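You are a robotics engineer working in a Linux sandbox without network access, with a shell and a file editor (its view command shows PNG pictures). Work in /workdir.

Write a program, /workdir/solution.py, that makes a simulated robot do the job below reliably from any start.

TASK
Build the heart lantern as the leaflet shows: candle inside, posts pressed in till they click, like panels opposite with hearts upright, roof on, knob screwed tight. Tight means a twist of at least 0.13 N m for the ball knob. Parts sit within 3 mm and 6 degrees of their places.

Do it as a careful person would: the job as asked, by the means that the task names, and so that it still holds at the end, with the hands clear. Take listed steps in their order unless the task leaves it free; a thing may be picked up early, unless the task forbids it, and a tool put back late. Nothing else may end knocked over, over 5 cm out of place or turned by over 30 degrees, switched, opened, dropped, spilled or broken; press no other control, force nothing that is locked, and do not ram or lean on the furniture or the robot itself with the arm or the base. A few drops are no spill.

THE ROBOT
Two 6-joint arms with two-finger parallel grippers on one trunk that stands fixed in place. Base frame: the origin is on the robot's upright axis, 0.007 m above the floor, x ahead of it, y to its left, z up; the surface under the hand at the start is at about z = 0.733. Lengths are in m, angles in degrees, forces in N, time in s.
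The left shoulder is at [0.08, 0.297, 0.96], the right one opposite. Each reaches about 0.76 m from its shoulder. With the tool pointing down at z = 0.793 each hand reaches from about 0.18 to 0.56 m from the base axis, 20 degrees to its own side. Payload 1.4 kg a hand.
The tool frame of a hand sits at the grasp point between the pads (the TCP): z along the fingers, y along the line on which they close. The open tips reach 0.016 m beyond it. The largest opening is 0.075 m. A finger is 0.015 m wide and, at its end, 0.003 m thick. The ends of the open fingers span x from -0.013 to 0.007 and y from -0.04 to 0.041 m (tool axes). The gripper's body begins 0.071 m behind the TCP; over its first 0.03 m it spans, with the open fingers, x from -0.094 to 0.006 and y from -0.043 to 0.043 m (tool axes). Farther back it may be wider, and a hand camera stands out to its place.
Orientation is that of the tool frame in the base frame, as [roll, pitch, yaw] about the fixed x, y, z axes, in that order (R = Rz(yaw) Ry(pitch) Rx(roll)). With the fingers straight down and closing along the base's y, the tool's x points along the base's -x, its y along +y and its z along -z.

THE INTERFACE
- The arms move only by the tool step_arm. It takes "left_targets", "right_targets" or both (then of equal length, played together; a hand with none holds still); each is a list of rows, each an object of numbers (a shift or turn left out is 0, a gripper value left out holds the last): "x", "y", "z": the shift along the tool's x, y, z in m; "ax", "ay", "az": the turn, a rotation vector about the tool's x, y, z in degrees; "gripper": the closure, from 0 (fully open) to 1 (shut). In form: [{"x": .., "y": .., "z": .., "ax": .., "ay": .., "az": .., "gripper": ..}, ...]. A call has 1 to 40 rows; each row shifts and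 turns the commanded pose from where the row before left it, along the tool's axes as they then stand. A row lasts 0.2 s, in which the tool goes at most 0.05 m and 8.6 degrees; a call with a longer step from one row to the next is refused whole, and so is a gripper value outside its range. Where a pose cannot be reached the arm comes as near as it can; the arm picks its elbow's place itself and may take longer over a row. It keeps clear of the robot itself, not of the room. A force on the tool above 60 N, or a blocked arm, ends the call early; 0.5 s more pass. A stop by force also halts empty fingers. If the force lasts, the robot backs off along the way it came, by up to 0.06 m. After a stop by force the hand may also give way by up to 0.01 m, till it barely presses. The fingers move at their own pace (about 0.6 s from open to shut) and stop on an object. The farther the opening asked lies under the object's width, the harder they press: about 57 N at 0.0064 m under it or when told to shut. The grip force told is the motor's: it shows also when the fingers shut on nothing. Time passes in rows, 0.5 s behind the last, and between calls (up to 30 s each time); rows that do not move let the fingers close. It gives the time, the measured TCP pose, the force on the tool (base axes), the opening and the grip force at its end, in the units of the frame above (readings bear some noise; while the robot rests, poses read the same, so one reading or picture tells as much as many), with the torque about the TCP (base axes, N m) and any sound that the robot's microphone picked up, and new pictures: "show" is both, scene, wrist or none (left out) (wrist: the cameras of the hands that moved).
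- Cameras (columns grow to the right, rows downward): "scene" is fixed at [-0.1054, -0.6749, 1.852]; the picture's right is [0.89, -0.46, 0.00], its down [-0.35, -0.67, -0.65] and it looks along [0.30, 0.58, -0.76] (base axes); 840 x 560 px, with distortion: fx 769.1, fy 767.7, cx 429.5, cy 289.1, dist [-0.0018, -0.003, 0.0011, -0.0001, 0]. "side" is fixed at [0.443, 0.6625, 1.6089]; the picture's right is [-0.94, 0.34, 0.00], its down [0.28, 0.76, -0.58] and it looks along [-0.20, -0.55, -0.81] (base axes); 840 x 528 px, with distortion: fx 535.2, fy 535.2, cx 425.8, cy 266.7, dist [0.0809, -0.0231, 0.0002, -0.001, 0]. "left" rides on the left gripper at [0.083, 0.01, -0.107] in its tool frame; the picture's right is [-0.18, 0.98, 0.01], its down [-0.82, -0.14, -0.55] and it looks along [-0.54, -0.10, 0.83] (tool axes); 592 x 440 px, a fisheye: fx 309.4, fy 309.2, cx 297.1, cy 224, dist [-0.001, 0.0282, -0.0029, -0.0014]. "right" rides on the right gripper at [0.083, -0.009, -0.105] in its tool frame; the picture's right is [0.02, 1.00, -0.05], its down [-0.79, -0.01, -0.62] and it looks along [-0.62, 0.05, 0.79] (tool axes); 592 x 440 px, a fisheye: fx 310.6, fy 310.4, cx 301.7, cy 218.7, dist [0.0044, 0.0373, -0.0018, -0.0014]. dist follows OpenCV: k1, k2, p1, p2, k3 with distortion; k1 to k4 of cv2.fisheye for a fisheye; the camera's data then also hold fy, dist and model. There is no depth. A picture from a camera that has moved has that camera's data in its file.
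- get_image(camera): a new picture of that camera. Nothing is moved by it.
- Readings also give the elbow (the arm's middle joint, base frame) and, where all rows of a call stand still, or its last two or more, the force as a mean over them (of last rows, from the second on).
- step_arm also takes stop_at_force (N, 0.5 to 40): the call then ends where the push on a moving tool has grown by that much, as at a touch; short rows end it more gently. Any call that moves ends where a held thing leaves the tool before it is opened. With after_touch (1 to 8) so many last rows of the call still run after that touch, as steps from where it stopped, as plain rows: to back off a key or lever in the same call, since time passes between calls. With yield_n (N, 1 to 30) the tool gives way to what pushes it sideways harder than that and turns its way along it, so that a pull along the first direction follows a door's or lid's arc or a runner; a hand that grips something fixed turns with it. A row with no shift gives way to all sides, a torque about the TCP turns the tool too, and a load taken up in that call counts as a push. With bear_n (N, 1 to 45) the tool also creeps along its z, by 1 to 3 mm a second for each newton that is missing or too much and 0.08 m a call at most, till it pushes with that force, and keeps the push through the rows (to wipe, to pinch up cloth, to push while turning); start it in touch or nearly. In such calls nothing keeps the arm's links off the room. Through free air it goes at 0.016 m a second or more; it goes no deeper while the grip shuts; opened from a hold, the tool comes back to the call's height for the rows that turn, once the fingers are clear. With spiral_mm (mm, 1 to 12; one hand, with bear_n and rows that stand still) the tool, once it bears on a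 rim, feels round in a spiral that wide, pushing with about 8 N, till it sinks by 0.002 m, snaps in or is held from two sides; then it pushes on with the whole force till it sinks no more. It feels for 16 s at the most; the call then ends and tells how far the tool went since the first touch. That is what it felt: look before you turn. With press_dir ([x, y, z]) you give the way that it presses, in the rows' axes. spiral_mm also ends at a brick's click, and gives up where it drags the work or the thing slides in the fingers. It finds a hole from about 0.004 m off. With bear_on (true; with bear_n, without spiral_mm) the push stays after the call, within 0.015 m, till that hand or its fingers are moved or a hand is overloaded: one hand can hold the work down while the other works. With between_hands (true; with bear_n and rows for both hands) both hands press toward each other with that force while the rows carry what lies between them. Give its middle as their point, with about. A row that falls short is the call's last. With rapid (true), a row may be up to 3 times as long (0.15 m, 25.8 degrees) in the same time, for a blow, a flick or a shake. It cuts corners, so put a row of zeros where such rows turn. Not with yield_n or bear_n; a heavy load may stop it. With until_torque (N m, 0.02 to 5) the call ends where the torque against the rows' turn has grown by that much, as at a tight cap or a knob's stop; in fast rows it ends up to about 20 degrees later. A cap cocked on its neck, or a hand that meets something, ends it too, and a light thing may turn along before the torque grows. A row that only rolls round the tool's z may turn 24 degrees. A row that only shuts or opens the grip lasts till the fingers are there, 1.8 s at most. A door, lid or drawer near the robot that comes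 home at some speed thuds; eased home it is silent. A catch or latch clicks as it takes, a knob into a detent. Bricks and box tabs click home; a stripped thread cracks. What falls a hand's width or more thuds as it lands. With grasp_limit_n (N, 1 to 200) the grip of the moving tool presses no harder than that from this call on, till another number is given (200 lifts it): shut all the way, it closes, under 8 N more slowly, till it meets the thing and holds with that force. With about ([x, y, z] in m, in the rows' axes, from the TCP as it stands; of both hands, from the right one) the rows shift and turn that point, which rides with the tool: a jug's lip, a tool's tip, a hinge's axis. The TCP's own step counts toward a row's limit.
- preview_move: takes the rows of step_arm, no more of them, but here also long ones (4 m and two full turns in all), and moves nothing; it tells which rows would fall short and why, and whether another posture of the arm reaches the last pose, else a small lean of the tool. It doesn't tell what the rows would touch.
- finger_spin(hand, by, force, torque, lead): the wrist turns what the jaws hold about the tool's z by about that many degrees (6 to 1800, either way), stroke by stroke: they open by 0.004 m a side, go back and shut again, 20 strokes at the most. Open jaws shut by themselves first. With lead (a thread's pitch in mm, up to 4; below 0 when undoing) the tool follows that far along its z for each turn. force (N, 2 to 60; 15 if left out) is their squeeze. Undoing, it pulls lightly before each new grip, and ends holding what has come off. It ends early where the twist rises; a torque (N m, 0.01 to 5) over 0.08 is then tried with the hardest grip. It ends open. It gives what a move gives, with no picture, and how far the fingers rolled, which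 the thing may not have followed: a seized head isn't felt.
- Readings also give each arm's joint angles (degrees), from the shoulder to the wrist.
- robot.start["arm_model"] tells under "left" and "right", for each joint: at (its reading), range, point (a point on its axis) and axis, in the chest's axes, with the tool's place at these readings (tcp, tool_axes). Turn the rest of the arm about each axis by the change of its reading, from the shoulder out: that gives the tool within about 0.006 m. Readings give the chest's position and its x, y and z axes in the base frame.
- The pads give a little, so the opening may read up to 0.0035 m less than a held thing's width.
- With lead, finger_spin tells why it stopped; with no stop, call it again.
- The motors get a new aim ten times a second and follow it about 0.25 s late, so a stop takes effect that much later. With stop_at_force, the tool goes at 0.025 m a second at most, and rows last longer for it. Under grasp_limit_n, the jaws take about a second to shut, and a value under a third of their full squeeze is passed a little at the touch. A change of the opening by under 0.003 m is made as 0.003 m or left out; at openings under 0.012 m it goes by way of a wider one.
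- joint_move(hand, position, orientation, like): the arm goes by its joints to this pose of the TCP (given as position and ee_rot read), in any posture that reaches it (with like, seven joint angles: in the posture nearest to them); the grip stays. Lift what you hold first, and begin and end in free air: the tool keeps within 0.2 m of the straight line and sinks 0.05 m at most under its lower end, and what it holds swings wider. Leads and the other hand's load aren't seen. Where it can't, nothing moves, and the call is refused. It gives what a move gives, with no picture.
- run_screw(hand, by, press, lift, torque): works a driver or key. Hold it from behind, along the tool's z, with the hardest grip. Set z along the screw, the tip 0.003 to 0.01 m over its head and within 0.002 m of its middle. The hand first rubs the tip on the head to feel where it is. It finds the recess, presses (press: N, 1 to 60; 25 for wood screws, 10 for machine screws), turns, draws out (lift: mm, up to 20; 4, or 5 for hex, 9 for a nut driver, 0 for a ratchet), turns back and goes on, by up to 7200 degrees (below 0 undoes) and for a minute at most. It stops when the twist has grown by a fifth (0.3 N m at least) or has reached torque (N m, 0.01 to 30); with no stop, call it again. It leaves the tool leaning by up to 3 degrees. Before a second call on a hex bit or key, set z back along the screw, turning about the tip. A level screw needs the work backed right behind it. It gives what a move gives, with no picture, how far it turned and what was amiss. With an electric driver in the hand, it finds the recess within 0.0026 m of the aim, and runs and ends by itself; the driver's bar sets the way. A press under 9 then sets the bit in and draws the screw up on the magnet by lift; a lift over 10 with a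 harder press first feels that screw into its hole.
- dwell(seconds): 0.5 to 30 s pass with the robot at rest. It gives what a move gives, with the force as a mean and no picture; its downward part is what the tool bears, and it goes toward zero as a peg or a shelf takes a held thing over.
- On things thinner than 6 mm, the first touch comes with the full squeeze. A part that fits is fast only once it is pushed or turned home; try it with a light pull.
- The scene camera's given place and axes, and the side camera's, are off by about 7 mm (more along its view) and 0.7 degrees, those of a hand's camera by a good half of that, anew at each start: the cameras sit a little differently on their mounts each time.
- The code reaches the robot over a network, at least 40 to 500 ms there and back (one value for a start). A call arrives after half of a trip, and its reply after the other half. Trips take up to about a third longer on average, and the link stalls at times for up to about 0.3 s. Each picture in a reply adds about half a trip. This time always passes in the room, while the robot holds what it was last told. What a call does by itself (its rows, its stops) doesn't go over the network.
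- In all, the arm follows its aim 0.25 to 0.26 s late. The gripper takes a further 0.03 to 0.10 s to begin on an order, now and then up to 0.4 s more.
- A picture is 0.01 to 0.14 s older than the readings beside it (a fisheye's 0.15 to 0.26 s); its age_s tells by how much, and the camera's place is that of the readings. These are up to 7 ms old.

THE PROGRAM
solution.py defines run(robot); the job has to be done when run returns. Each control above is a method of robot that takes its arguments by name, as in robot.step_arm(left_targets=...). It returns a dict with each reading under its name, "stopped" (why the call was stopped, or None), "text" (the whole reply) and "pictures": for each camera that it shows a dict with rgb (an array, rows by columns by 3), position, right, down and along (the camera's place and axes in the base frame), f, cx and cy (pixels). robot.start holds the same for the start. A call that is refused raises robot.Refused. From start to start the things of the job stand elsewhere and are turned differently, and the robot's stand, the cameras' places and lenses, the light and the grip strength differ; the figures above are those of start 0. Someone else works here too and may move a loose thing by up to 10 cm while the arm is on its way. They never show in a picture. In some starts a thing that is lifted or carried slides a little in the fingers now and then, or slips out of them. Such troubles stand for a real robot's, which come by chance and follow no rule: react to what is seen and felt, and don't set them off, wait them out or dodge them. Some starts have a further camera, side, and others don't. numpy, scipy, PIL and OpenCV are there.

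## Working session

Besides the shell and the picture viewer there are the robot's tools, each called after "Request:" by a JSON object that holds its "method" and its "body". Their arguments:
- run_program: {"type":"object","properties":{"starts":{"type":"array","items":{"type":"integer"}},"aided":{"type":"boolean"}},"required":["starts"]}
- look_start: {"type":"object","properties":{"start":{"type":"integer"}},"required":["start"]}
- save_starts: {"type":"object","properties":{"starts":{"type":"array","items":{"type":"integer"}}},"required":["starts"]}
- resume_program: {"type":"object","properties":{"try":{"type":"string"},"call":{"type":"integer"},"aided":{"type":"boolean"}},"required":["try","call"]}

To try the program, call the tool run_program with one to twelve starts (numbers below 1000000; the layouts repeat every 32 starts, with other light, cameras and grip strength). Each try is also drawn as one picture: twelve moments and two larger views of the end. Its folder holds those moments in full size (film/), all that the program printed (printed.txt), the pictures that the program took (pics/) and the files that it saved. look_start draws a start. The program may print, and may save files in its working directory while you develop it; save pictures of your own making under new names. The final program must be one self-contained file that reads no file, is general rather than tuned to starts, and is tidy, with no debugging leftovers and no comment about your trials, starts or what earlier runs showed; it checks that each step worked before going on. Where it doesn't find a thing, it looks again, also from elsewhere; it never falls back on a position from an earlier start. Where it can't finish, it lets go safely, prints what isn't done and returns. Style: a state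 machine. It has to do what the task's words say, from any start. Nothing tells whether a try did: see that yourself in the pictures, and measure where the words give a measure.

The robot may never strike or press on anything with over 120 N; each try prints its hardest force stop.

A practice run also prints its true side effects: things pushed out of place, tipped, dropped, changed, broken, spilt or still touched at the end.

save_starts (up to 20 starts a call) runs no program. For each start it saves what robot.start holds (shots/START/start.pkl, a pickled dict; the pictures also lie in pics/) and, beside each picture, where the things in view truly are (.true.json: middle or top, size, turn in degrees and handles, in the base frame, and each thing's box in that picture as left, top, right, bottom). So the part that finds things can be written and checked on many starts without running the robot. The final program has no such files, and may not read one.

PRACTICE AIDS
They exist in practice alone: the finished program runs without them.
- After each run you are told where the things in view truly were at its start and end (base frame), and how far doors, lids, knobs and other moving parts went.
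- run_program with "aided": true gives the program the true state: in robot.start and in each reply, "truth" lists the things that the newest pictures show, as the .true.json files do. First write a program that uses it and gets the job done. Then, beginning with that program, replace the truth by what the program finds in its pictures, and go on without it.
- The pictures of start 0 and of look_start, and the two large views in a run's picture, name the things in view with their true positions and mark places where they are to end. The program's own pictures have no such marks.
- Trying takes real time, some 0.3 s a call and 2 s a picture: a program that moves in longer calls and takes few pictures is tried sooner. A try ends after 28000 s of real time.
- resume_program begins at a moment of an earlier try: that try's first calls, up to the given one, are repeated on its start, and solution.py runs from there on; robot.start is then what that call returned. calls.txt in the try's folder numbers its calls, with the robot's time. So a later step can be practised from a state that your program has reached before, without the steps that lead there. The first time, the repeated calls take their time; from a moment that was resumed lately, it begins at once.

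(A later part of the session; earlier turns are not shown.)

```bash
cd /workdir && cat src/60_motion.py src/00_head.py src/10_geometry.py
```

```text
# ---------------------------------------------------------------- moving

TRAVEL_ROOM = 0.02
AMPLE_ROOM = 0.03
ARM_TO_ARM = 0.04
# Joint swings (degrees) that shake an arm out of its friction.
SHAKE = np.array([0.6, 1.0, 1.0, 0.9, 0.7, 1.0])
LIGHT_TOUCH = 2.5  # N


def clearance(centres, radii, boxes):
    """For each set of balls, how far it keeps from the boxes, up to AMPLE_ROOM."""
    points, radii = centres.reshape(-1, 3), np.tile(radii, len(centres))
    low, high = np.array(points.T - radii - AMPLE_ROOM, order="C"), np.array(points.T + radii + AMPLE_ROOM, order="C")
    room = np.full(len(points), AMPLE_ROOM)
    for box in boxes:
        middle, reach = box.frame[:3, 3:], np.abs(box.frame[:3, :3]) @ box.half[:, None] + box.pad
        near = np.flatnonzero(((high > middle - reach) & (low < middle + reach)).all(0))
        if len(near):
            room[near] = np.minimum(room[near], box.distance(points[near]) - radii[near])
    return room.reshape(centres.shape[:2]).min(1, initial=AMPLE_ROOM)


class Mover:
    """Drives the arms around what the World knows of."""

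    def __init__(self, robot, world):
        self.robot, self.world = robot, world
        self.text = ""
        self.unreached = []

    def call(self, name, **arguments):
        try:
            reply = getattr(self.robot, name)(**arguments)
        except self.robot.Refused as refusal:
            raise Setback(f"{name} was refused: {refusal}") from refusal
        for arm in self.world.arms:
            arm.read(reply)
        self.text += reply["text"]
        return reply

    def follow(self, arm, commands, gap=None, **options):
        """Leads the arm through these commanded poses; tells whether they were all within its reach."""
        rows, reached, here = [], [], arm.command
        for command in commands:
            start, step = here, offset(here, command)
            count = int(max(length(step[:3]) / 0.035, length(step[3:]) / (7.5 * DEG))) + 1
            for k in range(1, count + 1):
                local = offset(pose(), inverse(here) @ nudged(start, step * k / count))
                shift, turn = local[:3].round(4), (local[3:] / DEG).round(1)
                rows.append(dict(zip(("x", "y", "z", "ax", "ay", "az"), np.r_[shift, turn].tolist())))
                here = here @ pose(shift, turn * DEG)
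                reached.append(here)
        if gap is not None:
            rows[0]["gripper"] = float(np.clip(1 - gap / FULL_GAP, 0, 1))
        for first in range(0, len(rows), 40):
            reply = self.call("step_arm", **{arm.name + "_targets": rows[first:first + 40]}, **options)
            if reply["stopped"] or "out of reach" in reply["text"]:
                self.slacken(arm)
                if reply["stopped"]:
                    raise Setback(f"the {arm.name} arm was stopped: {reply['stopped']}")
                say('REACH', [l for l in reply['text'].split('\n') if 'out of reach' in l])
                return False
            arm.command = reached[first:first + 40][-1]
        return True

    def slacken(self, arm):
        """Makes the arm's reading its command, after a move that ended at an unknown one."""
        arm.command = arm.reading
        self.call("joint_move", hand=arm.name, position=arm.command[:3, 3].tolist(),
                  orientation=Rotation.from_matrix(arm.command[:3, :3]).as_euler("xyz", degrees=True).tolist(),
                  like=np.insert(arm.angles, 2, 0).tolist())

    def grip(self, arm, gap, **options):
        self.follow(arm, [arm.command] * 3, gap, **options)

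    def snapshot(self, *arms):
        self.call("dwell", seconds=0.5)
        pictures = [Picture(arm, self.robot.get_image(camera=arm.name)["pictures"][arm.name]["rgb"]) for arm in arms]
        return Moment(self.world.arms, pictures)

    def obstacles(self, but=()):
        """Everything in the way but the arms, what they hold, and the given parts."""
        world = self.world
        boxes = [PLATFORM, Box(pose(), (0.1, -1, 0.5), (1.2, 1, world.level)), *world.fences]
        for part in world.known():
            if part.holder not in world.arms and part not in but:
                boxes += world.part_boxes(part, world.place(part))
        return boxes

    def unknown(self):
        """Where unseen parts may stand, as long as the table is not surveyed."""
        return [] if self.world.surveyed else [Box(pose(), (0.17, -0.7, 0.5), (0.9, 0.7, self.world.level + 0.155))]

    def other(self, arm):
        return self.world.arms[arm is self.world.arms[0]]

    def arm_boxes(self, arm, angles):
        """An arm in this posture, with what it holds, as an obstacle to the other one."""
        tool = arm.true_pose(angles, self.world.errors[arm])
        boxes = arm.boxes(angles, tool, arm.gap, ARM_TO_ARM)
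        for part in self.world.known():
            if part.holder is arm:
                boxes += self.world.part_boxes(part, tool @ part.pose)
        return boxes

    def bulk(self, arm):
        """Balls that fill the hand and what it holds."""
        balls, part, size = arm.hand_balls(arm.gap), self.world.load(arm), self.world.scale * MM
        if part:
            edges = part.shape.edges[::2]
            balls = np.r_[balls, np.c_[carry(part.pose, edges[:, :3] * size), edges[:, 12] * size]]
        return balls

    def room(self, arm, angles, balls, boxes, tools=None):
        """For each posture, how far the arm and the balls on its hand keep from the boxes.

        The robot keeps its arms off its own body by their readings, so that counts too.
        """
        if tools is None:
            tools = arm.true_pose(angles, self.world.errors[arm])
        centres = np.concatenate([carry(tools, balls[:, :3]), arm.link_centres(angles)[:, 3:]], 1)
        return np.minimum(clearance(centres, np.r_[balls[:, 3], LINK_RADII[3:]], boxes),
                          clearance(carry(arm.forward(angles), balls[:, :3]), balls[:, 3], TORSO))

    def route(self, arm, goal, least_room):
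        """Postures that lead from the present one to the goal through free air."""
        other = self.other(arm)
        balls, ends = self.bulk(arm), np.array([arm.solve(arm.command)[0], goal])
        if self.room(arm, ends[1:], balls, self.obstacles()) < least_room:
            raise NoWay(f"the {arm.name} arm has no room where it is to go")
        groups = [(boxes, self.room(arm, ends, balls, boxes))
                  for boxes in (self.obstacles() + self.arm_boxes(other, other.angles), self.unknown()) if boxes]

        def free(postures):
            gain = (length(postures[:, None] - ends) * 0.8 - 2) * MM
            return np.all([self.room(arm, postures, balls, boxes) > np.minimum((end_room + gain).min(1), TRAVEL_ROOM)
                           for boxes, end_room in groups], 0)

        def between(first, second):
            return np.linspace(first, second, int(length(second - first) / 2.5) + 2)

        if free(between(*ends)).all():
            return ends
        nodes = np.linspace(*ends, 900) + RANDOM.standard_normal((900, 6)) * RANDOM.uniform(4, 35, (900, 1))
        above = arm.solve(raised(arm.forward(ends)[:, None], np.arange(0.02, 0.17, 0.02)).reshape(-1, 4, 4))[0]
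        nodes = np.clip(np.r_[above, RANDOM.permutation(nodes)], arm.limits[:, 0] + 3, arm.limits[:, 1] - 3)
        nodes = nodes[(np.abs(arm.solve(arm.forward(nodes))[0] - nodes).max(1) < 1) & (nodes[:, 2] > 18)
                      & (lean(arm.forward(nodes)) > 110)]
        nodes = np.r_[ends, nodes[free(nodes)][:120]]
        costs = length(nodes[:, None] - nodes) + 5
        checked = set()
        for _ in range(300):
            following = dijkstra(costs, indices=1, return_predecessors=True)[1]
            if following[0] < 0:
                break
            path = [0]
            while path[-1] != 1:
                path.append(following[path[-1]])
            for a, b in set(itertools.pairwise(path)) - checked:
                if not free(between(nodes[a], nodes[b])).all():
                    costs[a, b] = costs[b, a] = 0
                    break
                checked.add((a, b))
            else:
                return nodes[path]
        say("NOWAY", arm.name)
        self.unreached.append(arm.true_pose(goal, self.world.errors[arm]))
        raise NoWay(f"the {arm.name} arm finds no free way")

    def travel(self, arm, tool, least_room=-3 * MM):
        """Takes the tool to a true pose, around all that is known."""
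        arm.play = np.zeros(6)
        command = self.world.command_for(arm, self.world.reading_for(arm, tool))
        goal = np.clip(arm.solve(command)[0], arm.limits[:, 0] + 1, arm.limits[:, 1] - 1)
        for _ in range(3):
            commands = []
            for first, second in itertools.pairwise(self.route(arm, goal, least_room)):
                postures = np.linspace(first, second, int(length(second - first) / 5) + 2)[1:]
                commands += [*arm.forward(postures), arm.forward(second)]
            if self.follow(arm, commands):
                return
        self.unreached.append(tool)
        raise Setback(f"the {arm.name} arm fell short on its way")

    def rest(self, arm):
        """Takes the arm up and out to its own side."""
        lift = 0.06 if self.world.load(arm) else 0
        self.travel(arm, pose((0.26 + lift, 0.42 * arm.side, 1.02 + lift)) @ pointing(30 * arm.side, 15 + 200 * lift))

    def lift(self, arm, height):
        """Moves the tool straight up from where it is."""
        readings = raised(arm.reading, np.linspace(0, height, int(height / 0.005) + 2))
        self.follow(arm, self.world.command_for(arm, readings))

    def rise(self, arm):
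        """Moves the tool straight up till it has room all round, or as far as the arm goes."""
        heights, part = np.arange(0, 0.3, 0.01), self.world.load(arm)
        angles, margins = arm.solve(raised(arm.reading, heights))
        count = np.cumprod(margins[1:] > 3).sum() + 1
        clear = self.room(arm, angles[:count], self.bulk(arm), self.obstacles() + self.unknown()) >= TRAVEL_ROOM
        height = heights[clear.argmax() if clear.any() else count - 1]
        if height and part:
            self.slide(part, raised(self.world.place(part), height))
        elif height:
            self.lift(arm, height)

    def bearable(self, arm, reading, force, boxes=()):
        """Whether the command for pressing down with this force stays clear of joint limits and the robot itself."""
        commands = self.world.command_for(arm, reading, force)
        angles, margins = arm.solve(commands)
        return (margins > 0) & (self.room(arm, angles, arm.hand_balls(0.02), boxes, commands) > 6 * MM)

    def shake_along(self, arm, commands, sizes, tip=None, **options):
        """Follows the commands with all joints swinging to and fro, so that none stays stuck in its friction.

        The swings are matched so that the tip (tool axes) hardly moves.
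        """
        angles = arm.solve(commands)[0]
        swings = grid(*[(1, -1)] * 6) * SHAKE
        tips = (arm.forward(angles[0] + np.r_[swings, np.zeros((1, 6))]) @ pose(0 * Z if tip is None else tip))[:, :3, 3]
        swing = swings[length(tips[:-1] - tips[-1]).argmin()] * RANDOM.choice((1, -1))
        beats = np.multiply.outer(sizes * (-1) ** np.arange(len(commands)), swing)
        shaken = commands @ inverse(arm.forward(angles)) @ arm.forward(angles + beats)
        return self.follow(arm, [*shaken, commands[-1]], **options)

    def approach(self, arm, tool, tolerance, tip=None):
        """Goes straight to a true pose nearby, and shakes the arm till its tip has settled there."""
        wanted, at_tip = self.world.reading_for(arm, tool), pose(0 * Z if tip is None else tip)
        command = self.world.command_for(arm, wanted)
        way = offset(arm.command, command)
        shares = np.linspace(0, 1, int(length(way[:3]) / 0.008) + 2)[1:, None]
        if not self.follow(arm, nudged(arm.command, shares * way)):
            self.unreached.append(tool)
            raise Setback(f"the {arm.name} arm fell short of its aim")
        for attempt in range(5):
            miss = offset(arm.reading @ at_tip, wanted @ at_tip)
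            if length(miss * (1, 1, 0.5, 0.04, 0.04, 0.04)) < tolerance * (1 + 0.2 * attempt):
                return
            self.shake_along(arm, np.array([command] * 14), np.linspace(1.6, 0.3, 14), tip)
        say('   approach', mmdeg(offset(arm.reading @ at_tip, wanted @ at_tip)).round(1))

    def slide(self, part, frame, force=0.0):
        """Slides a held part straight up or down to a pose, and bears on it there with the force."""
        arm, tool = part.holder, frame @ inverse(part.pose)
        height = (self.world.hand(arm) - tool)[2, 3]
        way = self.world.reading_for(arm, raised(tool, np.linspace(height, 0, int(abs(height) / 0.005) + 6)))
        commands = self.world.command_for(arm, way)
        if force:
            commands = np.r_[commands, self.world.command_for(arm, way[-1], np.linspace(0, force, 7)[1:])]
        self.shake_along(arm, commands, 0.8, part.pose[:3, 3])

    def vantages(self, arm, points, postures):
        """Tool poses, the best first, from which the arm's camera sees the points, clear of the other arm's postures.

        They look across the view that the other arm's camera has in the last of them.
        """
        other, count = self.other(arm), 4000
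        tools = (pointing(RANDOM.uniform(-150, 150, count), RANDOM.uniform(5, 70, count))
                 @ turned(Z, RANDOM.uniform(-70, 70, count)))
        sights = unit(RANDOM.uniform((-0.45, -0.5, 1), (0.45, -0.15, 1), (count, 3))) * RANDOM.uniform(0.2, 0.5, (count, 1))
        middle = points.mean(0)
        tools = pose(middle - carry(tools @ arm.mount, sights[:, None])[:, 0]) @ tools
        angles, margins = arm.solve(tools)
        rays = unit(middle - (tools @ arm.mount)[:, :3, 3])
        other_ray = unit((middle - (other.forward(postures[-1]) @ other.mount)[:3, 3]) * (1, 1, 0))
        merits = (-length(sights) / 0.12 - 1.5 * (rays @ other_ray) ** 2 - 6 * (rays[:, 2] + 0.55) ** 2
                  - length(angles - arm.angles) / 300)
        last = self.arm_boxes(other, postures[-1])
        boxes = self.obstacles() + [box for posture in (other.angles, *postures) for box in self.arm_boxes(other, posture)]
        order = np.argsort(-merits)
        order = order[margins[order] > 7]
        order = order[self.room(arm, angles[order], arm.hand_balls(arm.gap), boxes, tools[order]) >= AMPLE_ROOM][:40]
        blockers = self.obstacles() + last
        for k in order:
            camera = tools[k] @ arm.mount
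            local, sight = carry(inverse(camera), points), points - camera[:3, 3]
            depth = free_depth(blockers + arm.boxes(angles[k], tools[k], arm.gap), camera[:3, 3], unit(sight))
            merits[k] += 4 * np.mean(arm.lens.shows(local, arm.lens.pixels(local)) & (depth > length(sight) - 0.012))
        return tools[order[np.argsort(-merits[order])]]

    def watch(self, arm, points, tools):
        """Brings the other arm's camera, if it can, to where it sees the points while this arm works in these poses."""
        watcher = self.other(arm)
        for tool in self.vantages(watcher, points, arm.solve(tools)[0])[:12:2]:
            with contextlib.suppress(NoWay):
                return self.travel(watcher, tool)
        return None
"""Builds the heart lantern: candle, four posts, four panels, roof and ball knob.

The hand cameras survey the table. Edge models of the parts are fitted to their
pictures, which also measures how far the soft arms lie from their readings.
A state machine (class Job) then fetches each part, lines it up by sight, puts
it in by feel and looks whether it sits before it goes on to the next.

Lengths are in m, joint angles in degrees and rotation vectors in radians.
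A pose is a 4 x 4 matrix; most functions also take stacks of poses.
"""
import contextlib
import copy
import itertools

import cv2
import numpy as np
from scipy.linalg import block_diag
from scipy.sparse.csgraph import dijkstra
from scipy.spatial.transform import Rotation

MM = 0.001
DEG = np.pi / 180
X, Y, Z = np.eye(3)
RANDOM = np.random.default_rng(0)


class Setback(Exception):
    """A step did not work; the text says what was seen or felt."""


class NoWay(Setback):
    """An arm cannot get somewhere through free air."""
# ---------------------------------------------------------------- geometry

def length(vectors):
    return np.sqrt(np.einsum("...i,...i", vectors, vectors))


def unit(vectors):
    vectors = np.asarray(vectors)
    return vectors / (length(vectors)[..., None] + 1e-12)


def pose(place=(0, 0, 0), turn=(0, 0, 0)):
    """The pose with this origin and this rotation vector."""
    place, turn = np.asarray(place, float), np.array(turn, float)
    result = np.zeros(np.broadcast_shapes(place.shape, turn.shape)[:-1] + (4, 4))
    result[..., :3, :3] = Rotation.from_rotvec(turn.reshape(-1, 3)).as_matrix().reshape(turn.shape + (3,))
    result[..., :3, 3] = place
    result[..., 3, 3] = 1
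    return result


def turned(axis, degrees):
    return pose(turn=np.multiply.outer(np.multiply(degrees, DEG), axis))


def raised(frame, height):
    return pose(np.multiply.outer(height, Z)) @ frame


def inverse(frame):
    return np.linalg.inv(frame)


def rotate(frame, vectors):
    return vectors @ np.swapaxes(frame[..., :3, :3], -1, -2)


def carry(frame, points):
    """Points (rows) of a frame, seen from that frame's parent."""
    return rotate(frame, points) + frame[..., None, :3, 3]


def nudged(frame, step):
    """The frame shifted by step[:3] and turned about its origin by step[3:], both in its parent's axes."""
    result = pose(turn=step[..., 3:]) @ frame
    result[..., :3, 3] = frame[..., :3, 3] + step[..., :3]
    return result


def offset(start, end):
    """The step that nudges start to end."""
    turn = end[..., :3, :3] @ np.swapaxes(start[..., :3, :3], -1, -2)
    shift = end[..., :3, 3] - start[..., :3, 3]
    vector = Rotation.from_matrix(turn.reshape(-1, 3, 3)).as_rotvec()
    return np.concatenate([shift, vector.reshape(shift.shape)], -1)


def lever(pivot):
    """The matrix that makes a step about the origin out of a step about the pivot."""
    matrix = np.eye(6)
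    matrix[:3, 3:] = np.cross(np.eye(3), pivot)
    return matrix


def spread(shift_mm, turn_degrees, pivot=(0, 0, 0)):
    """The matrix that makes likely steps out of six standard normal numbers."""
    return lever(pivot) * np.r_[np.ones(3) * shift_mm * MM, np.ones(3) * turn_degrees * DEG]


def pointing(yaw, tilt):
    """A tool that points down, leans by tilt toward the heading yaw, and closes level."""
    return turned(Z, yaw) @ turned(Y, 180 - np.asarray(tilt))


def heading(frame):
    return np.arctan2(frame[..., 1, 0], frame[..., 0, 0]) / DEG


def lean(frame):
    return np.arccos(np.clip(frame[..., 2, 2], -1, 1)) / DEG


def grid(*axes):
    """All combinations of the given values, one to a row."""
    return np.stack(np.meshgrid(*axes, indexing="ij"), -1).reshape(-1, len(axes)).astype(float)


class Box:
    """A solid that hides things and is in the way; pad rounds it off outward."""

    def __init__(self, frame, low, high, pad=0.0):
        self.frame = frame @ pose(np.add(low, high) / 2)
        self.inward = inverse(self.frame)
        self.half = np.abs(np.subtract(high, low)) / 2
        self.pad = pad

    def distance(self, points):
        outside = np.abs(carry(self.inward, points)) - self.half
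        return length(np.maximum(outside, 0)) + np.minimum(outside.max(-1), 0) - self.pad

    def depth(self, eye, rays):
        """How far each ray from the eye runs before it meets the box."""
        origin, rays = carry(self.inward, eye[None]).T, self.inward[:3, :3] @ rays.T + 1e-9
        wall = np.sign(rays) * (self.half[:, None] - 0.2 * MM)
        enter, leave = ((-wall - origin) / rays).max(0), ((wall - origin) / rays).min(0)
        return np.where((enter < leave) & (enter > 0), enter, np.inf)


def free_depth(boxes, eye, rays):
    return np.min([box.depth(eye, rays) for box in boxes], 0)
```

```bash
cd /workdir && cat src/30_shapes.py src/40_vision.py
```

```text
# ---------------------------------------------------------------- shapes

SIDES = ((X, Y), (Y, -X), (-X, -Y), (-Y, X))
# The kit's measures in mm; each kit is some percent larger or smaller as a whole.
BASE_HALF, BASE_TOP, RING_RADIUS, RING_TOP, SOCKET_SPAN = 68, 24, 27, 31, 50
TENON, POST_TOP, PANEL_TOP, KNOB_MIDDLE = 12, 132, 117, 12.65
SKIRT, ROOF_TOP, THREAD_TOP, STUD_TOP = 10, 61.5, 67.8, 72


def compass(count):
    return turned(Z, np.arange(count) * 360 / count)[:, :3, 0]


class Shape:
    """What a kind of part looks like, in mm about the middle of its foot.

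    edges: rows of point, direction, the normals of two faces, radius and straightness;
        with a radius, the edge is the outline of a cylinder (straight) or a ball about the point.
    patches: for each colour, rows of point and normal.
    core: points that show a colour however the part is turned.
    period: the least turn that leaves it looking the same (0 if it is round).
    weight: in N; wobble: by how many degrees it may lean where it stands.
    """

    def __init__(self, name, period, pad=0, weight=0.2, wobble=0.0):
        self.name, self.period, self.pad, self.weight, self.wobble = name, period, pad, weight, wobble
        self.edges, self.patches, self.core, self.solids = np.zeros((0, 14)), {}, [], []

    def edge(self, point, direction, face, other_face, radius=0, straight=0):
        self.edges = np.vstack([self.edges, np.r_[point, direction, face, other_face, radius, straight]])

    def line(self, start, end, face, other_face, count):
        for point in np.linspace(start, end, count + 2)[1:-1]:
            self.edge(point, unit(end - start), face, other_face)

    def circle(self, radius, z, face, count, rim=False):
        for out in compass(count):
            self.edge(out * radius + Z * z, np.cross(Z, out), face, out if rim else face)

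    def block(self, half_x, half_y, low, high, counts, middle=(0, 0, 0)):
        half = np.array([half_x, half_y, 0])
        for (out, along), count in zip(SIDES, counts[1::-1] * 2):
            first, second = middle + (out - along) * half, middle + (out + along) * half
            self.line(first + Z * high, second + Z * high, Z, out, count)
            self.line(first + Z * low, second + Z * low, -Z, out, count // 2)
            self.line(second + Z * low, second + Z * high, out, along, counts[2])
        self.solids.append((middle - half + Z * low, middle + half + Z * high))

    def patch(self, colour, points, normals):
        rows = np.hstack(np.broadcast_arrays(np.atleast_2d(points), normals))
        self.patches[colour] = np.vstack([self.patches.get(colour, np.zeros((0, 6))), rows])

    def include(self, other, frame):
        ways = rotate(frame, other.edges[:, 3:12].reshape(-1, 3)).reshape(-1, 9)
        self.edges = np.r_[self.edges, np.c_[carry(frame, other.edges[:, :3]), ways, other.edges[:, 12:]]]
        for colour, rows in other.patches.items():
            self.patch(colour, carry(frame, rows[:, :3]), rotate(frame, rows[:, 3:]))
        self.period = 360


def base_shape():
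    shape = Shape("base", 90, weight=3.1)
    shape.block(BASE_HALF, BASE_HALF, 0, BASE_TOP, (22, 22, 3))
    for out, along in SIDES:
        socket = (out + along) * SOCKET_SPAN + Z * BASE_TOP
        for u, v in SIDES:
            shape.line(socket + (u - v) * 6.5, socket + (u + v) * 6.5, Z, Z, 2)
        shape.patch("wood", [out * 63 + along * k + Z * BASE_TOP for k in (-30, 0, 30, 63)], Z)
    shape.circle(RING_RADIUS - 3, RING_TOP, Z, 24)
    shape.circle(RING_RADIUS, RING_TOP, Z, 24)
    shape.patch("brass", compass(8) * (RING_RADIUS - 1.5) + Z * RING_TOP, Z)
    shape.core = [("wood", out * 56 + Z * BASE_TOP) for out in compass(8)] + [("wood", Z * BASE_TOP)]
    return shape


def candle_shape():
    shape = Shape("candle", 0, pad=6, weight=0.6, wobble=0.1)
    shape.circle(22, 56.2, Z, 36, rim=True)
    shape.circle(22, 0, -Z, 36, rim=True)
    for z, way in grid(np.linspace(6, 50, 10), (1, -1)):
        shape.edge(Z * z, Z * way, Z, Z, 22, 1)
    shape.patch("cream", compass(8) * 17 + Z * 56, Z)
    for z in (14, 42):
        shape.patch("cream", compass(8) * 22 + Z * z, compass(8))
    shape.core = [("cream", Z * z) for z in (10, 25)] + [("cream", out * 15 + Z * 48) for out in compass(4)]
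    shape.solids = [((-15.5, -15.5, 1), (15.5, 15.5, 55)), ((-3, -3, 55), (3, 3, 78))]
    return shape


def post_shape():
    shape = Shape("post", 90, wobble=0.1)
    low, top = Z * TENON, Z * POST_TOP
    for out, along in SIDES:
        shape.line((out + along) * 10 + low, (out + along) * 10 + top, out, along, 14)
        shape.line(out * 4.8 - along * 3 + top, out * 4.8 + along * 3 + top, Z, Z, 1)
        for way in (along, -along):
            lip, corner = out * 10 + way * 3, (out + way) * 10
            shape.line(lip + low, lip + top, out, out, 7)
            shape.line(lip + top, corner + top, Z, out, 2)
            shape.line(lip + low, corner + low, -Z, out, 2)
            shape.line(lip + top, lip - out * 5.2 + top, Z, Z, 1)
            shape.patch("wood", [out * 10 + way * 6 + Z * z for z in (20, 75, 127)], out)
        shape.patch("wood", (out + along) * 6 + top, Z)
    shape.core = [("wood", Z * z) for z in (25, 60, 95, 125)]
    shape.solids = [((-10, -10, TENON), (10, 10, POST_TOP)), ((-6, -6, 0), (6, 6, TENON))]
    return shape


def panel_shape(colour, hearts):
    """hearts: the x and z of each cut-out's tip, and its half width."""
    shape = Shape(colour + " panel", 180, wobble=0.5)
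    shape.block(44, 2, 0, PANEL_TOP, (18, 1, 14))
    for face in (Y, -Y):
        for x, z, half in hearts:
            t = np.outer(np.linspace(0.8, 2.3, half // 4), (1, -1)).reshape(-1, 1) + (0, 0.01)
            height = 17 + 13 * np.cos(t) - 5 * np.cos(2 * t) - 2 * np.cos(3 * t) - np.cos(4 * t)
            curve = np.stack([x + half * np.sin(t) ** 3, 0 * t, z + half * height / 16], -1) + face * 2
            for point, further in curve:
                shape.edge(point, unit(further - point), face, face)
        shape.patch(colour, np.r_[grid((-36, -12, 12, 36), (0,), (110,)), grid((-36, 36), (0,), (28, 62)),
                                  grid((-24, 0, 24), (0,), (100,))] + face * 2, face)
    shape.patch("wood", grid((-36, -18, 0, 18, 36), (0,), (PANEL_TOP,)), Z)
    shape.core = [("edge", Z * PANEL_TOP), (colour, Z * 106)]
    return shape


def roof_shape():
    shape = Shape("roof", 90, weight=2.1, wobble=1)
    shape.block(70.8, 70.8, SKIRT, 15, (22, 22, 0))
    shape.block(18, 18, 39.7, ROOF_TOP, (6, 6, 3))
    for out, along in SIDES:
        slope = unit(out + 2 * Z)
        shape.line((out - along) * 66, (out + along) * 66, -Z, out, 10)
        shape.line((out - along) * 65 + Z * 15, (out + along) * 65 + Z * 15, slope, slope, 14)
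        shape.patch("slate", [out * 52 + along * k + Z * 22 for k in (-40, 0, 40)], slope)
        shape.patch("wood", [out * 68 + along * k + Z * 15 for k in (-35, 35)], Z)
        shape.patch("wood", (out + along) * 11 + Z * ROOF_TOP, Z)
        shape.core += [("slate", out * 48 + Z * 24), ("wood", out * 11 + Z * 58)]
    shape.solids += [((-half, -half, 15), (half, half, 15 + (65 - half) * 0.52)) for half in (30, 42, 54)]
    shape.solids += [((-66, -66, 0), (66, 66, SKIRT)), ((-1.7, -1.7, ROOF_TOP), (1.7, 1.7, STUD_TOP))]
    for z, way in grid((64, 67, 70), (1, -1)):
        shape.edge(Z * z, Z * way, Z, Z, 2.5, 1)
    return shape


def knob_shape():
    shape = Shape("knob", 0, pad=6)
    ways = unit(np.delete(grid(*[(-1, 0, 1)] * 3), 13, 0))
    for way in ways:
        shape.edge(Z * KNOB_MIDDLE, way, Z, Z, 15)
    shape.patch("red", ways * 12 + Z * KNOB_MIDDLE, ways)
    shape.core = [("red", Z * 9)]
    shape.solids = [((-8, -8, 5), (8, 8, 21))]
    return shape


def post_rack_shape():
    shape = Shape("post rack", 180)
    shape.block(115, 30, 0, 21, (26, 8, 2))
    shape.patch("pine", grid((-108, -60, 0, 60, 108), (-22, 22), (21,)), Z)
    shape.core = [("pine", out * 14 + Z * 21) for out in compass(4)]
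    return shape


def panel_rack_shape():
    shape = Shape("panel rack", 180)
    shape.block(100, 55, 0, 8, (20, 12, 0))
    for slot, side in grid((-82.5, -27.5, 27.5, 82.5), (-8, 8)):
        for out in (X, -X):
            rib = X * (slot + side) + out * 5 + Z * 28
            shape.line(rib - Y * 55, rib + Y * 55, Z, out, 5)
        shape.patch("pine", grid((slot + side,), (-50, 50), (28,)), Z)
        shape.solids.append(((slot + side - 5, -55, 8), (slot + side + 5, 55, 28)))
    shape.core = [("pine", out * 50 + Z * 15) for out in compass(8)]
    return shape


def finger_shape():
    """The outline of the wide open fingers as their own camera sees it, in tool axes."""
    shape = Shape("fingers", 0)
    far = np.c_[(-9.9, -13.4, -17.9, -21.9, -25.8, -29.6, -33.5, -37.4, -41.3), np.zeros(9),
                (11, 7, 2, -4, -10, -16, -22, -28, -34)]
    back = np.c_[np.full(13, 6), (3.1, 3.8, 4.7, 5.5, 6.4, 7.4, 9.7, 12.2, 14.7, 17.2, 19.7, 22.1, 23.2),
                 (12, 8, 3, -2, -7, -12, -18, -24, -30, -36, -42, -48, -54)]
    for outline, side in itertools.product((far, back), (1, -1)):
        points = (outline + Y * FULL_GAP / MM / 2) * (1, side, 1)
        for point, direction in zip(points, unit(np.gradient(points, axis=0))):
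            shape.edge(point, direction, X, X)
    return shape


BASE, CANDLE, POST, ROOF, KNOB = base_shape(), candle_shape(), post_shape(), roof_shape(), knob_shape()
PINK_PANEL = panel_shape("pink", [(-18, 69, 14), (18, 69, 14), (0, 28.5, 14)])
GREY_PANEL = panel_shape("grey", [(0, 30.5, 28)])
PANELS = (PINK_PANEL, GREY_PANEL)
POST_RACK, PANEL_RACK, FINGERS = post_rack_shape(), panel_rack_shape(), finger_shape()
RACKS = {POST: POST_RACK, PINK_PANEL: PANEL_RACK, GREY_PANEL: PANEL_RACK}
CARRIERS = (BASE, POST_RACK, PANEL_RACK)
# ---------------------------------------------------------------- seeing

# Colours: log(red / green) and log(blue / green) after white balance, their spreads,
# and the least log brightness against the picture's usual one.
COLOURS = {"board": (-0.095, 0.09, 0.045, 0.04, -0.8), "wood": (0.31, -0.27, 0.11, 0.17, -3),
           "pine": (0.12, -0.22, 0.06, 0.09, -0.8), "cream": (0.02, -0.125, 0.07, 0.07, -0.4),
           "pink": (0.55, 0.17, 0.14, 0.12, -3), "grey": (0.07, -0.025, 0.08, 0.05, -0.9),
           "slate": (0, 0.045, 0.04, 0.04, -0.5), "red": (1.35, 0.2, 0.33, 0.4, -3),
           "brass": (0.23, -0.56, 0.1, 0.17, -0.6)}
WIDEST_VIEW = 58 * DEG
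COARSE = 4


class Lens:
    """A hand camera's fisheye."""

    def __init__(self, camera):
        self.focal = np.float32([camera["f"], camera["fy"]])
        self.centre = np.float32([camera["cx"], camera["cy"]])
        self.bend = np.float32([*camera["dist"][::-1], 1])
        self.white = np.zeros(2)
        self.size = np.array(camera["rgb"].shape[1::-1])
        columns, rows = (np.arange(0, count, COARSE) + (COARSE - 1) / 2 for count in self.size)
        flat = (np.stack(np.meshgrid(columns, rows), -1) - self.centre) / self.focal
        angle = length(flat)
        for _ in range(8):
            angle = length(flat) / np.polyval(self.bend, angle ** 2)
        self.coarse_rays = np.dstack([unit(flat) * np.sin(angle)[..., None], np.cos(angle)])

    def pixels(self, points):
        """Where points given in the camera's axes appear."""
        radius = np.hypot(points[..., 0], points[..., 1]) + 1e-9
        angle = np.arctan2(radius, points[..., 2])
        gain = angle * np.polyval(self.bend, np.minimum(angle ** 2, 2.5)) / radius
        return points[..., :2] * gain[..., None] * self.focal + self.centre

    def shows(self, points, pixels):
        column, row = pixels[..., 0], pixels[..., 1]
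        return ((column > 4) & (column < self.size[0] - 5) & (row > 4) & (row < self.size[1] - 5)
                & (points[..., 2] > np.cos(WIDEST_VIEW) * length(points)))


class Picture:
    """A hand camera's picture. The World sets where it was taken from and what blocks its view."""

    def __init__(self, arm, rgb):
        self.arm, self.lens, self.rgb = arm, arm.lens, rgb
        self.camera = arm.mount
        self.depth = np.full(self.lens.coarse_rays.shape[:2], np.inf)
        soft = cv2.GaussianBlur(rgb.astype(np.float32), (0, 0), 1.1)
        dx, dy = cv2.Sobel(soft, -1, 1, 0) / 8, cv2.Sobel(soft, -1, 0, 1) / 8
        xx, yy, xy = (cv2.GaussianBlur(np.einsum("...i,...i", *pair), (0, 0), 0.8)
                      for pair in ((dx, dx), (dy, dy), (dx, dy)))
        noise = 4 + 4 * np.median(xx + yy)
        self.grain = (np.dstack([yy - xx, -2 * xy]) / (xx + yy + noise)[..., None] * 127).astype(np.int8)
        red, green, blue = cv2.split(np.log(soft + 4))
        self.tint = np.float16(np.dstack([red - green, blue - green, green - np.percentile(green[::4, ::4], 70)]))

    def block(self, boxes):
        """Notes how far the camera sees in each direction before it meets one of the boxes."""
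        eye, rays = self.camera[:3, 3], rotate(self.camera, self.lens.coarse_rays.reshape(-1, 3))
        depth = np.full(len(rays), np.inf)
        for box in boxes:
            toward = box.frame[:3, 3] - eye
            clear = toward @ toward - box.half @ box.half
            near = np.flatnonzero(rays @ toward > (np.sqrt(clear) if clear > 0 else -np.inf))
            depth[near] = np.minimum(depth[near], box.depth(eye, rays[near]))
        self.depth = depth.reshape(self.depth.shape)

    def sample(self, image, points):
        """The image's values at points in the camera's axes, their pixels, and how well each is in sight."""
        pixels = self.lens.pixels(points)
        seen = self.lens.shows(points, pixels)
        column, row = (((pixels[..., k] + 0.5) * seen).astype(np.intp) for k in (0, 1))
        distance = length(points)
        seen &= self.depth[row // COARSE, column // COARSE] > distance - 6 * MM
        return image[row, column].astype(np.float32), pixels, seen * np.minimum(0.3 / distance, 1) ** 2

    def colour_match(self, colour, points):
        tint, _, seen = self.sample(self.tint, points)
        tint[..., :2] -= self.lens.white
        red, blue, red_spread, blue_spread, darkest = COLOURS[colour]
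        miss = (((tint[..., 0] - red) / red_spread) ** 2 + ((tint[..., 1] - blue) / blue_spread) ** 2
                + (np.minimum(tint[..., 2] - darkest, 0) / 0.15) ** 2)
        return 1 / (1 + (miss / 3) ** 2), seen

    def edge_match(self, points, directions):
        grain, pixels, seen = self.sample(self.grain, points)
        u, v = np.moveaxis(unit(self.lens.pixels(points + directions * MM) - pixels), -1, 0)
        return (grain[..., 0] * (u * u - v * v) + grain[..., 1] * 2 * u * v) / 127, seen

    def nearest_edges(self, pixels, normals, reach):
        """How far along each normal the likeliest edge lies, in pixels, and its contrast."""
        steps = np.arange(-reach - 2, reach + 2.01, 0.5)
        across = pixels[:, None] + normals[:, None] * steps[:, None]
        along = (normals[:, ::-1] * (1, -1))[:, None]
        profile = np.mean([cv2.remap(self.rgb, (across + along * k).astype(np.float32), None, cv2.INTER_CUBIC,
                                     borderMode=cv2.BORDER_REPLICATE) for k in (-1.5, -0.5, 0.5, 1.5)], 0)
        kernel = np.array([[-0.4, -1, -0.9, 0, 0.9, 1, 0.4]]) / 4.1
        contrast, slope = (length(cv2.filter2D(values, -1, kernel, borderType=cv2.BORDER_REPLICATE))
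                           for values in (profile, (profile / 100) ** 2.2))
        before, here, after = slope[:, 2:-4], slope[:, 3:-3], slope[:, 4:-2]
        steps, contrast = steps[3:-3], contrast[:, 3:-3] * ((here >= before) & (here > after))
        best = np.arange(len(pixels)), (np.sqrt(contrast) * np.exp(-(steps / reach) ** 2)).argmax(1)
        between = (before[best] - after[best]) / (before[best] - 2 * here[best] + after[best] - 1e-9) / 4
        return steps[best[1]] + np.clip(between, -1, 1), contrast[best]


def outline(edges, scale, frames):
    """Edge points and directions of a shape posed in a camera's axes, and which of them face it."""
    edges, frames = edges.astype(np.float32), frames.astype(np.float32)
    size = np.float32(scale * MM)
    points, directions = carry(frames, edges[:, :3] * size), rotate(frames, edges[:, 3:6])
    eye = -np.einsum("...ij,...i", frames[..., :3, :3], frames[..., :3, 3])
    heights = [eye @ normals.T - (edges[:, :3] * normals).sum(1) * size for normals in (edges[:, 6:9], edges[:, 9:12])]
    facing = np.maximum(*heights) > 0.15 * length(points)
    curved = edges[:, 12] > 0
    if curved.any():
        radius, middle, axis = edges[curved, 12] * size, points[..., curved, :], directions[..., curved, :]
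        sideways = np.cross(axis, middle)
        distance = np.where(edges[curved, 13] > 0, length(sideways), length(middle))
        facing[..., curved] = length(sideways) > 1.5 * radius
        widening = np.maximum(1 - (radius / (distance + 1e-9)) ** 2, 0.1) ** -0.5
        points[..., curved, :] += unit(sideways) * (radius * widening)[..., None]
    return points, directions, facing


def likeness(shape, scale, frames, pictures, thin=1):
    """For each pose, from 0 to 1: how well the pictures show the shape's edges and colours there."""
    sums = np.zeros((2, 2, len(frames)))
    for picture in pictures:
        local = (inverse(picture.camera) @ frames).astype(np.float32)
        points, directions, facing = outline(shape.edges[::thin], scale, local)
        match, seen = picture.edge_match(points, directions)
        sums[0] += (match * seen * facing).sum(1) * thin, (seen * facing).sum(1) * thin
        for colour, patches in shape.patches.items():
            points = carry(local, np.float32(patches[:, :3] * scale * MM))
            match, seen = picture.colour_match(colour, points)
            seen *= (rotate(local, np.float32(patches[:, 3:])) * unit(points)).sum(-1) < -0.15
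            sums[1] += (match * seen).sum(1), seen.sum(1)
    doubt = np.sqrt(len(pictures)) / 2
    edges, colours = sums[0, 0] / (sums[0, 1] + 4 * doubt), sums[1, 0] / (sums[1, 1] + doubt)
    return (edges + 0.25) * (colours + 0.25) / 1.25 ** 2


def search(shape, scale, seeds, steps, pictures, rounds=7):
    """The likeliest pose near the seeds and its likeness; steps is the spread of the first round."""
    frames, thin = seeds, 1 + 2 * (len(shape.edges) > 100)
    for count in range(rounds):
        best = frames[np.argsort(-likeness(shape, scale, frames, pictures, thin))[:max(24 >> count, 4)]]
        jitter = RANDOM.standard_normal((240, 6)) @ steps.T * 0.7 ** count
        frames = np.r_[best, nudged(np.resize(best, (240, 4, 4)), jitter)]
    scores = likeness(shape, scale, frames, pictures)
    return frames[scores.argmax()], scores.max()


def evidence_at(feature, points, pictures):
    """For each point, the share of the pictures that show a colour there, or one level "edge"."""
    total = count = 0
    for picture in pictures:
        inward = inverse(picture.camera)
        local = np.float32(carry(inward, points))[:, None]
        if feature == "edge":
            match, seen = picture.edge_match(local, np.float32(rotate(inward, compass(20)[:10])))
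        else:
            match, seen = picture.colour_match(feature, local)
        total, count = total + match * seen, count + seen
    return (total / (count + 0.2 * np.sqrt(len(pictures)))).max(1)


def detect(shape, scale, spots, pictures, tilt=0.0):
    """The likeliest pose of a shape that stands on one of the spots, and its likeness."""
    shares = 1
    for count, (feature, point) in enumerate(shape.core, 1):
        shares = shares * (0.3 + evidence_at(feature, spots + point * scale * MM, pictures))
        keep = np.argsort(-shares)[:200 if count == len(shape.core) else 6000]
        spots, shares = spots[keep], shares[keep]
    seeds = (pose(spots)[:, None] @ turned(Z, np.arange(0, shape.period or 1, 10))).reshape(-1, 4, 4)
    return search(shape, scale, seeds, spread((3, 3, 2), (tilt, tilt, 4)), pictures)
```

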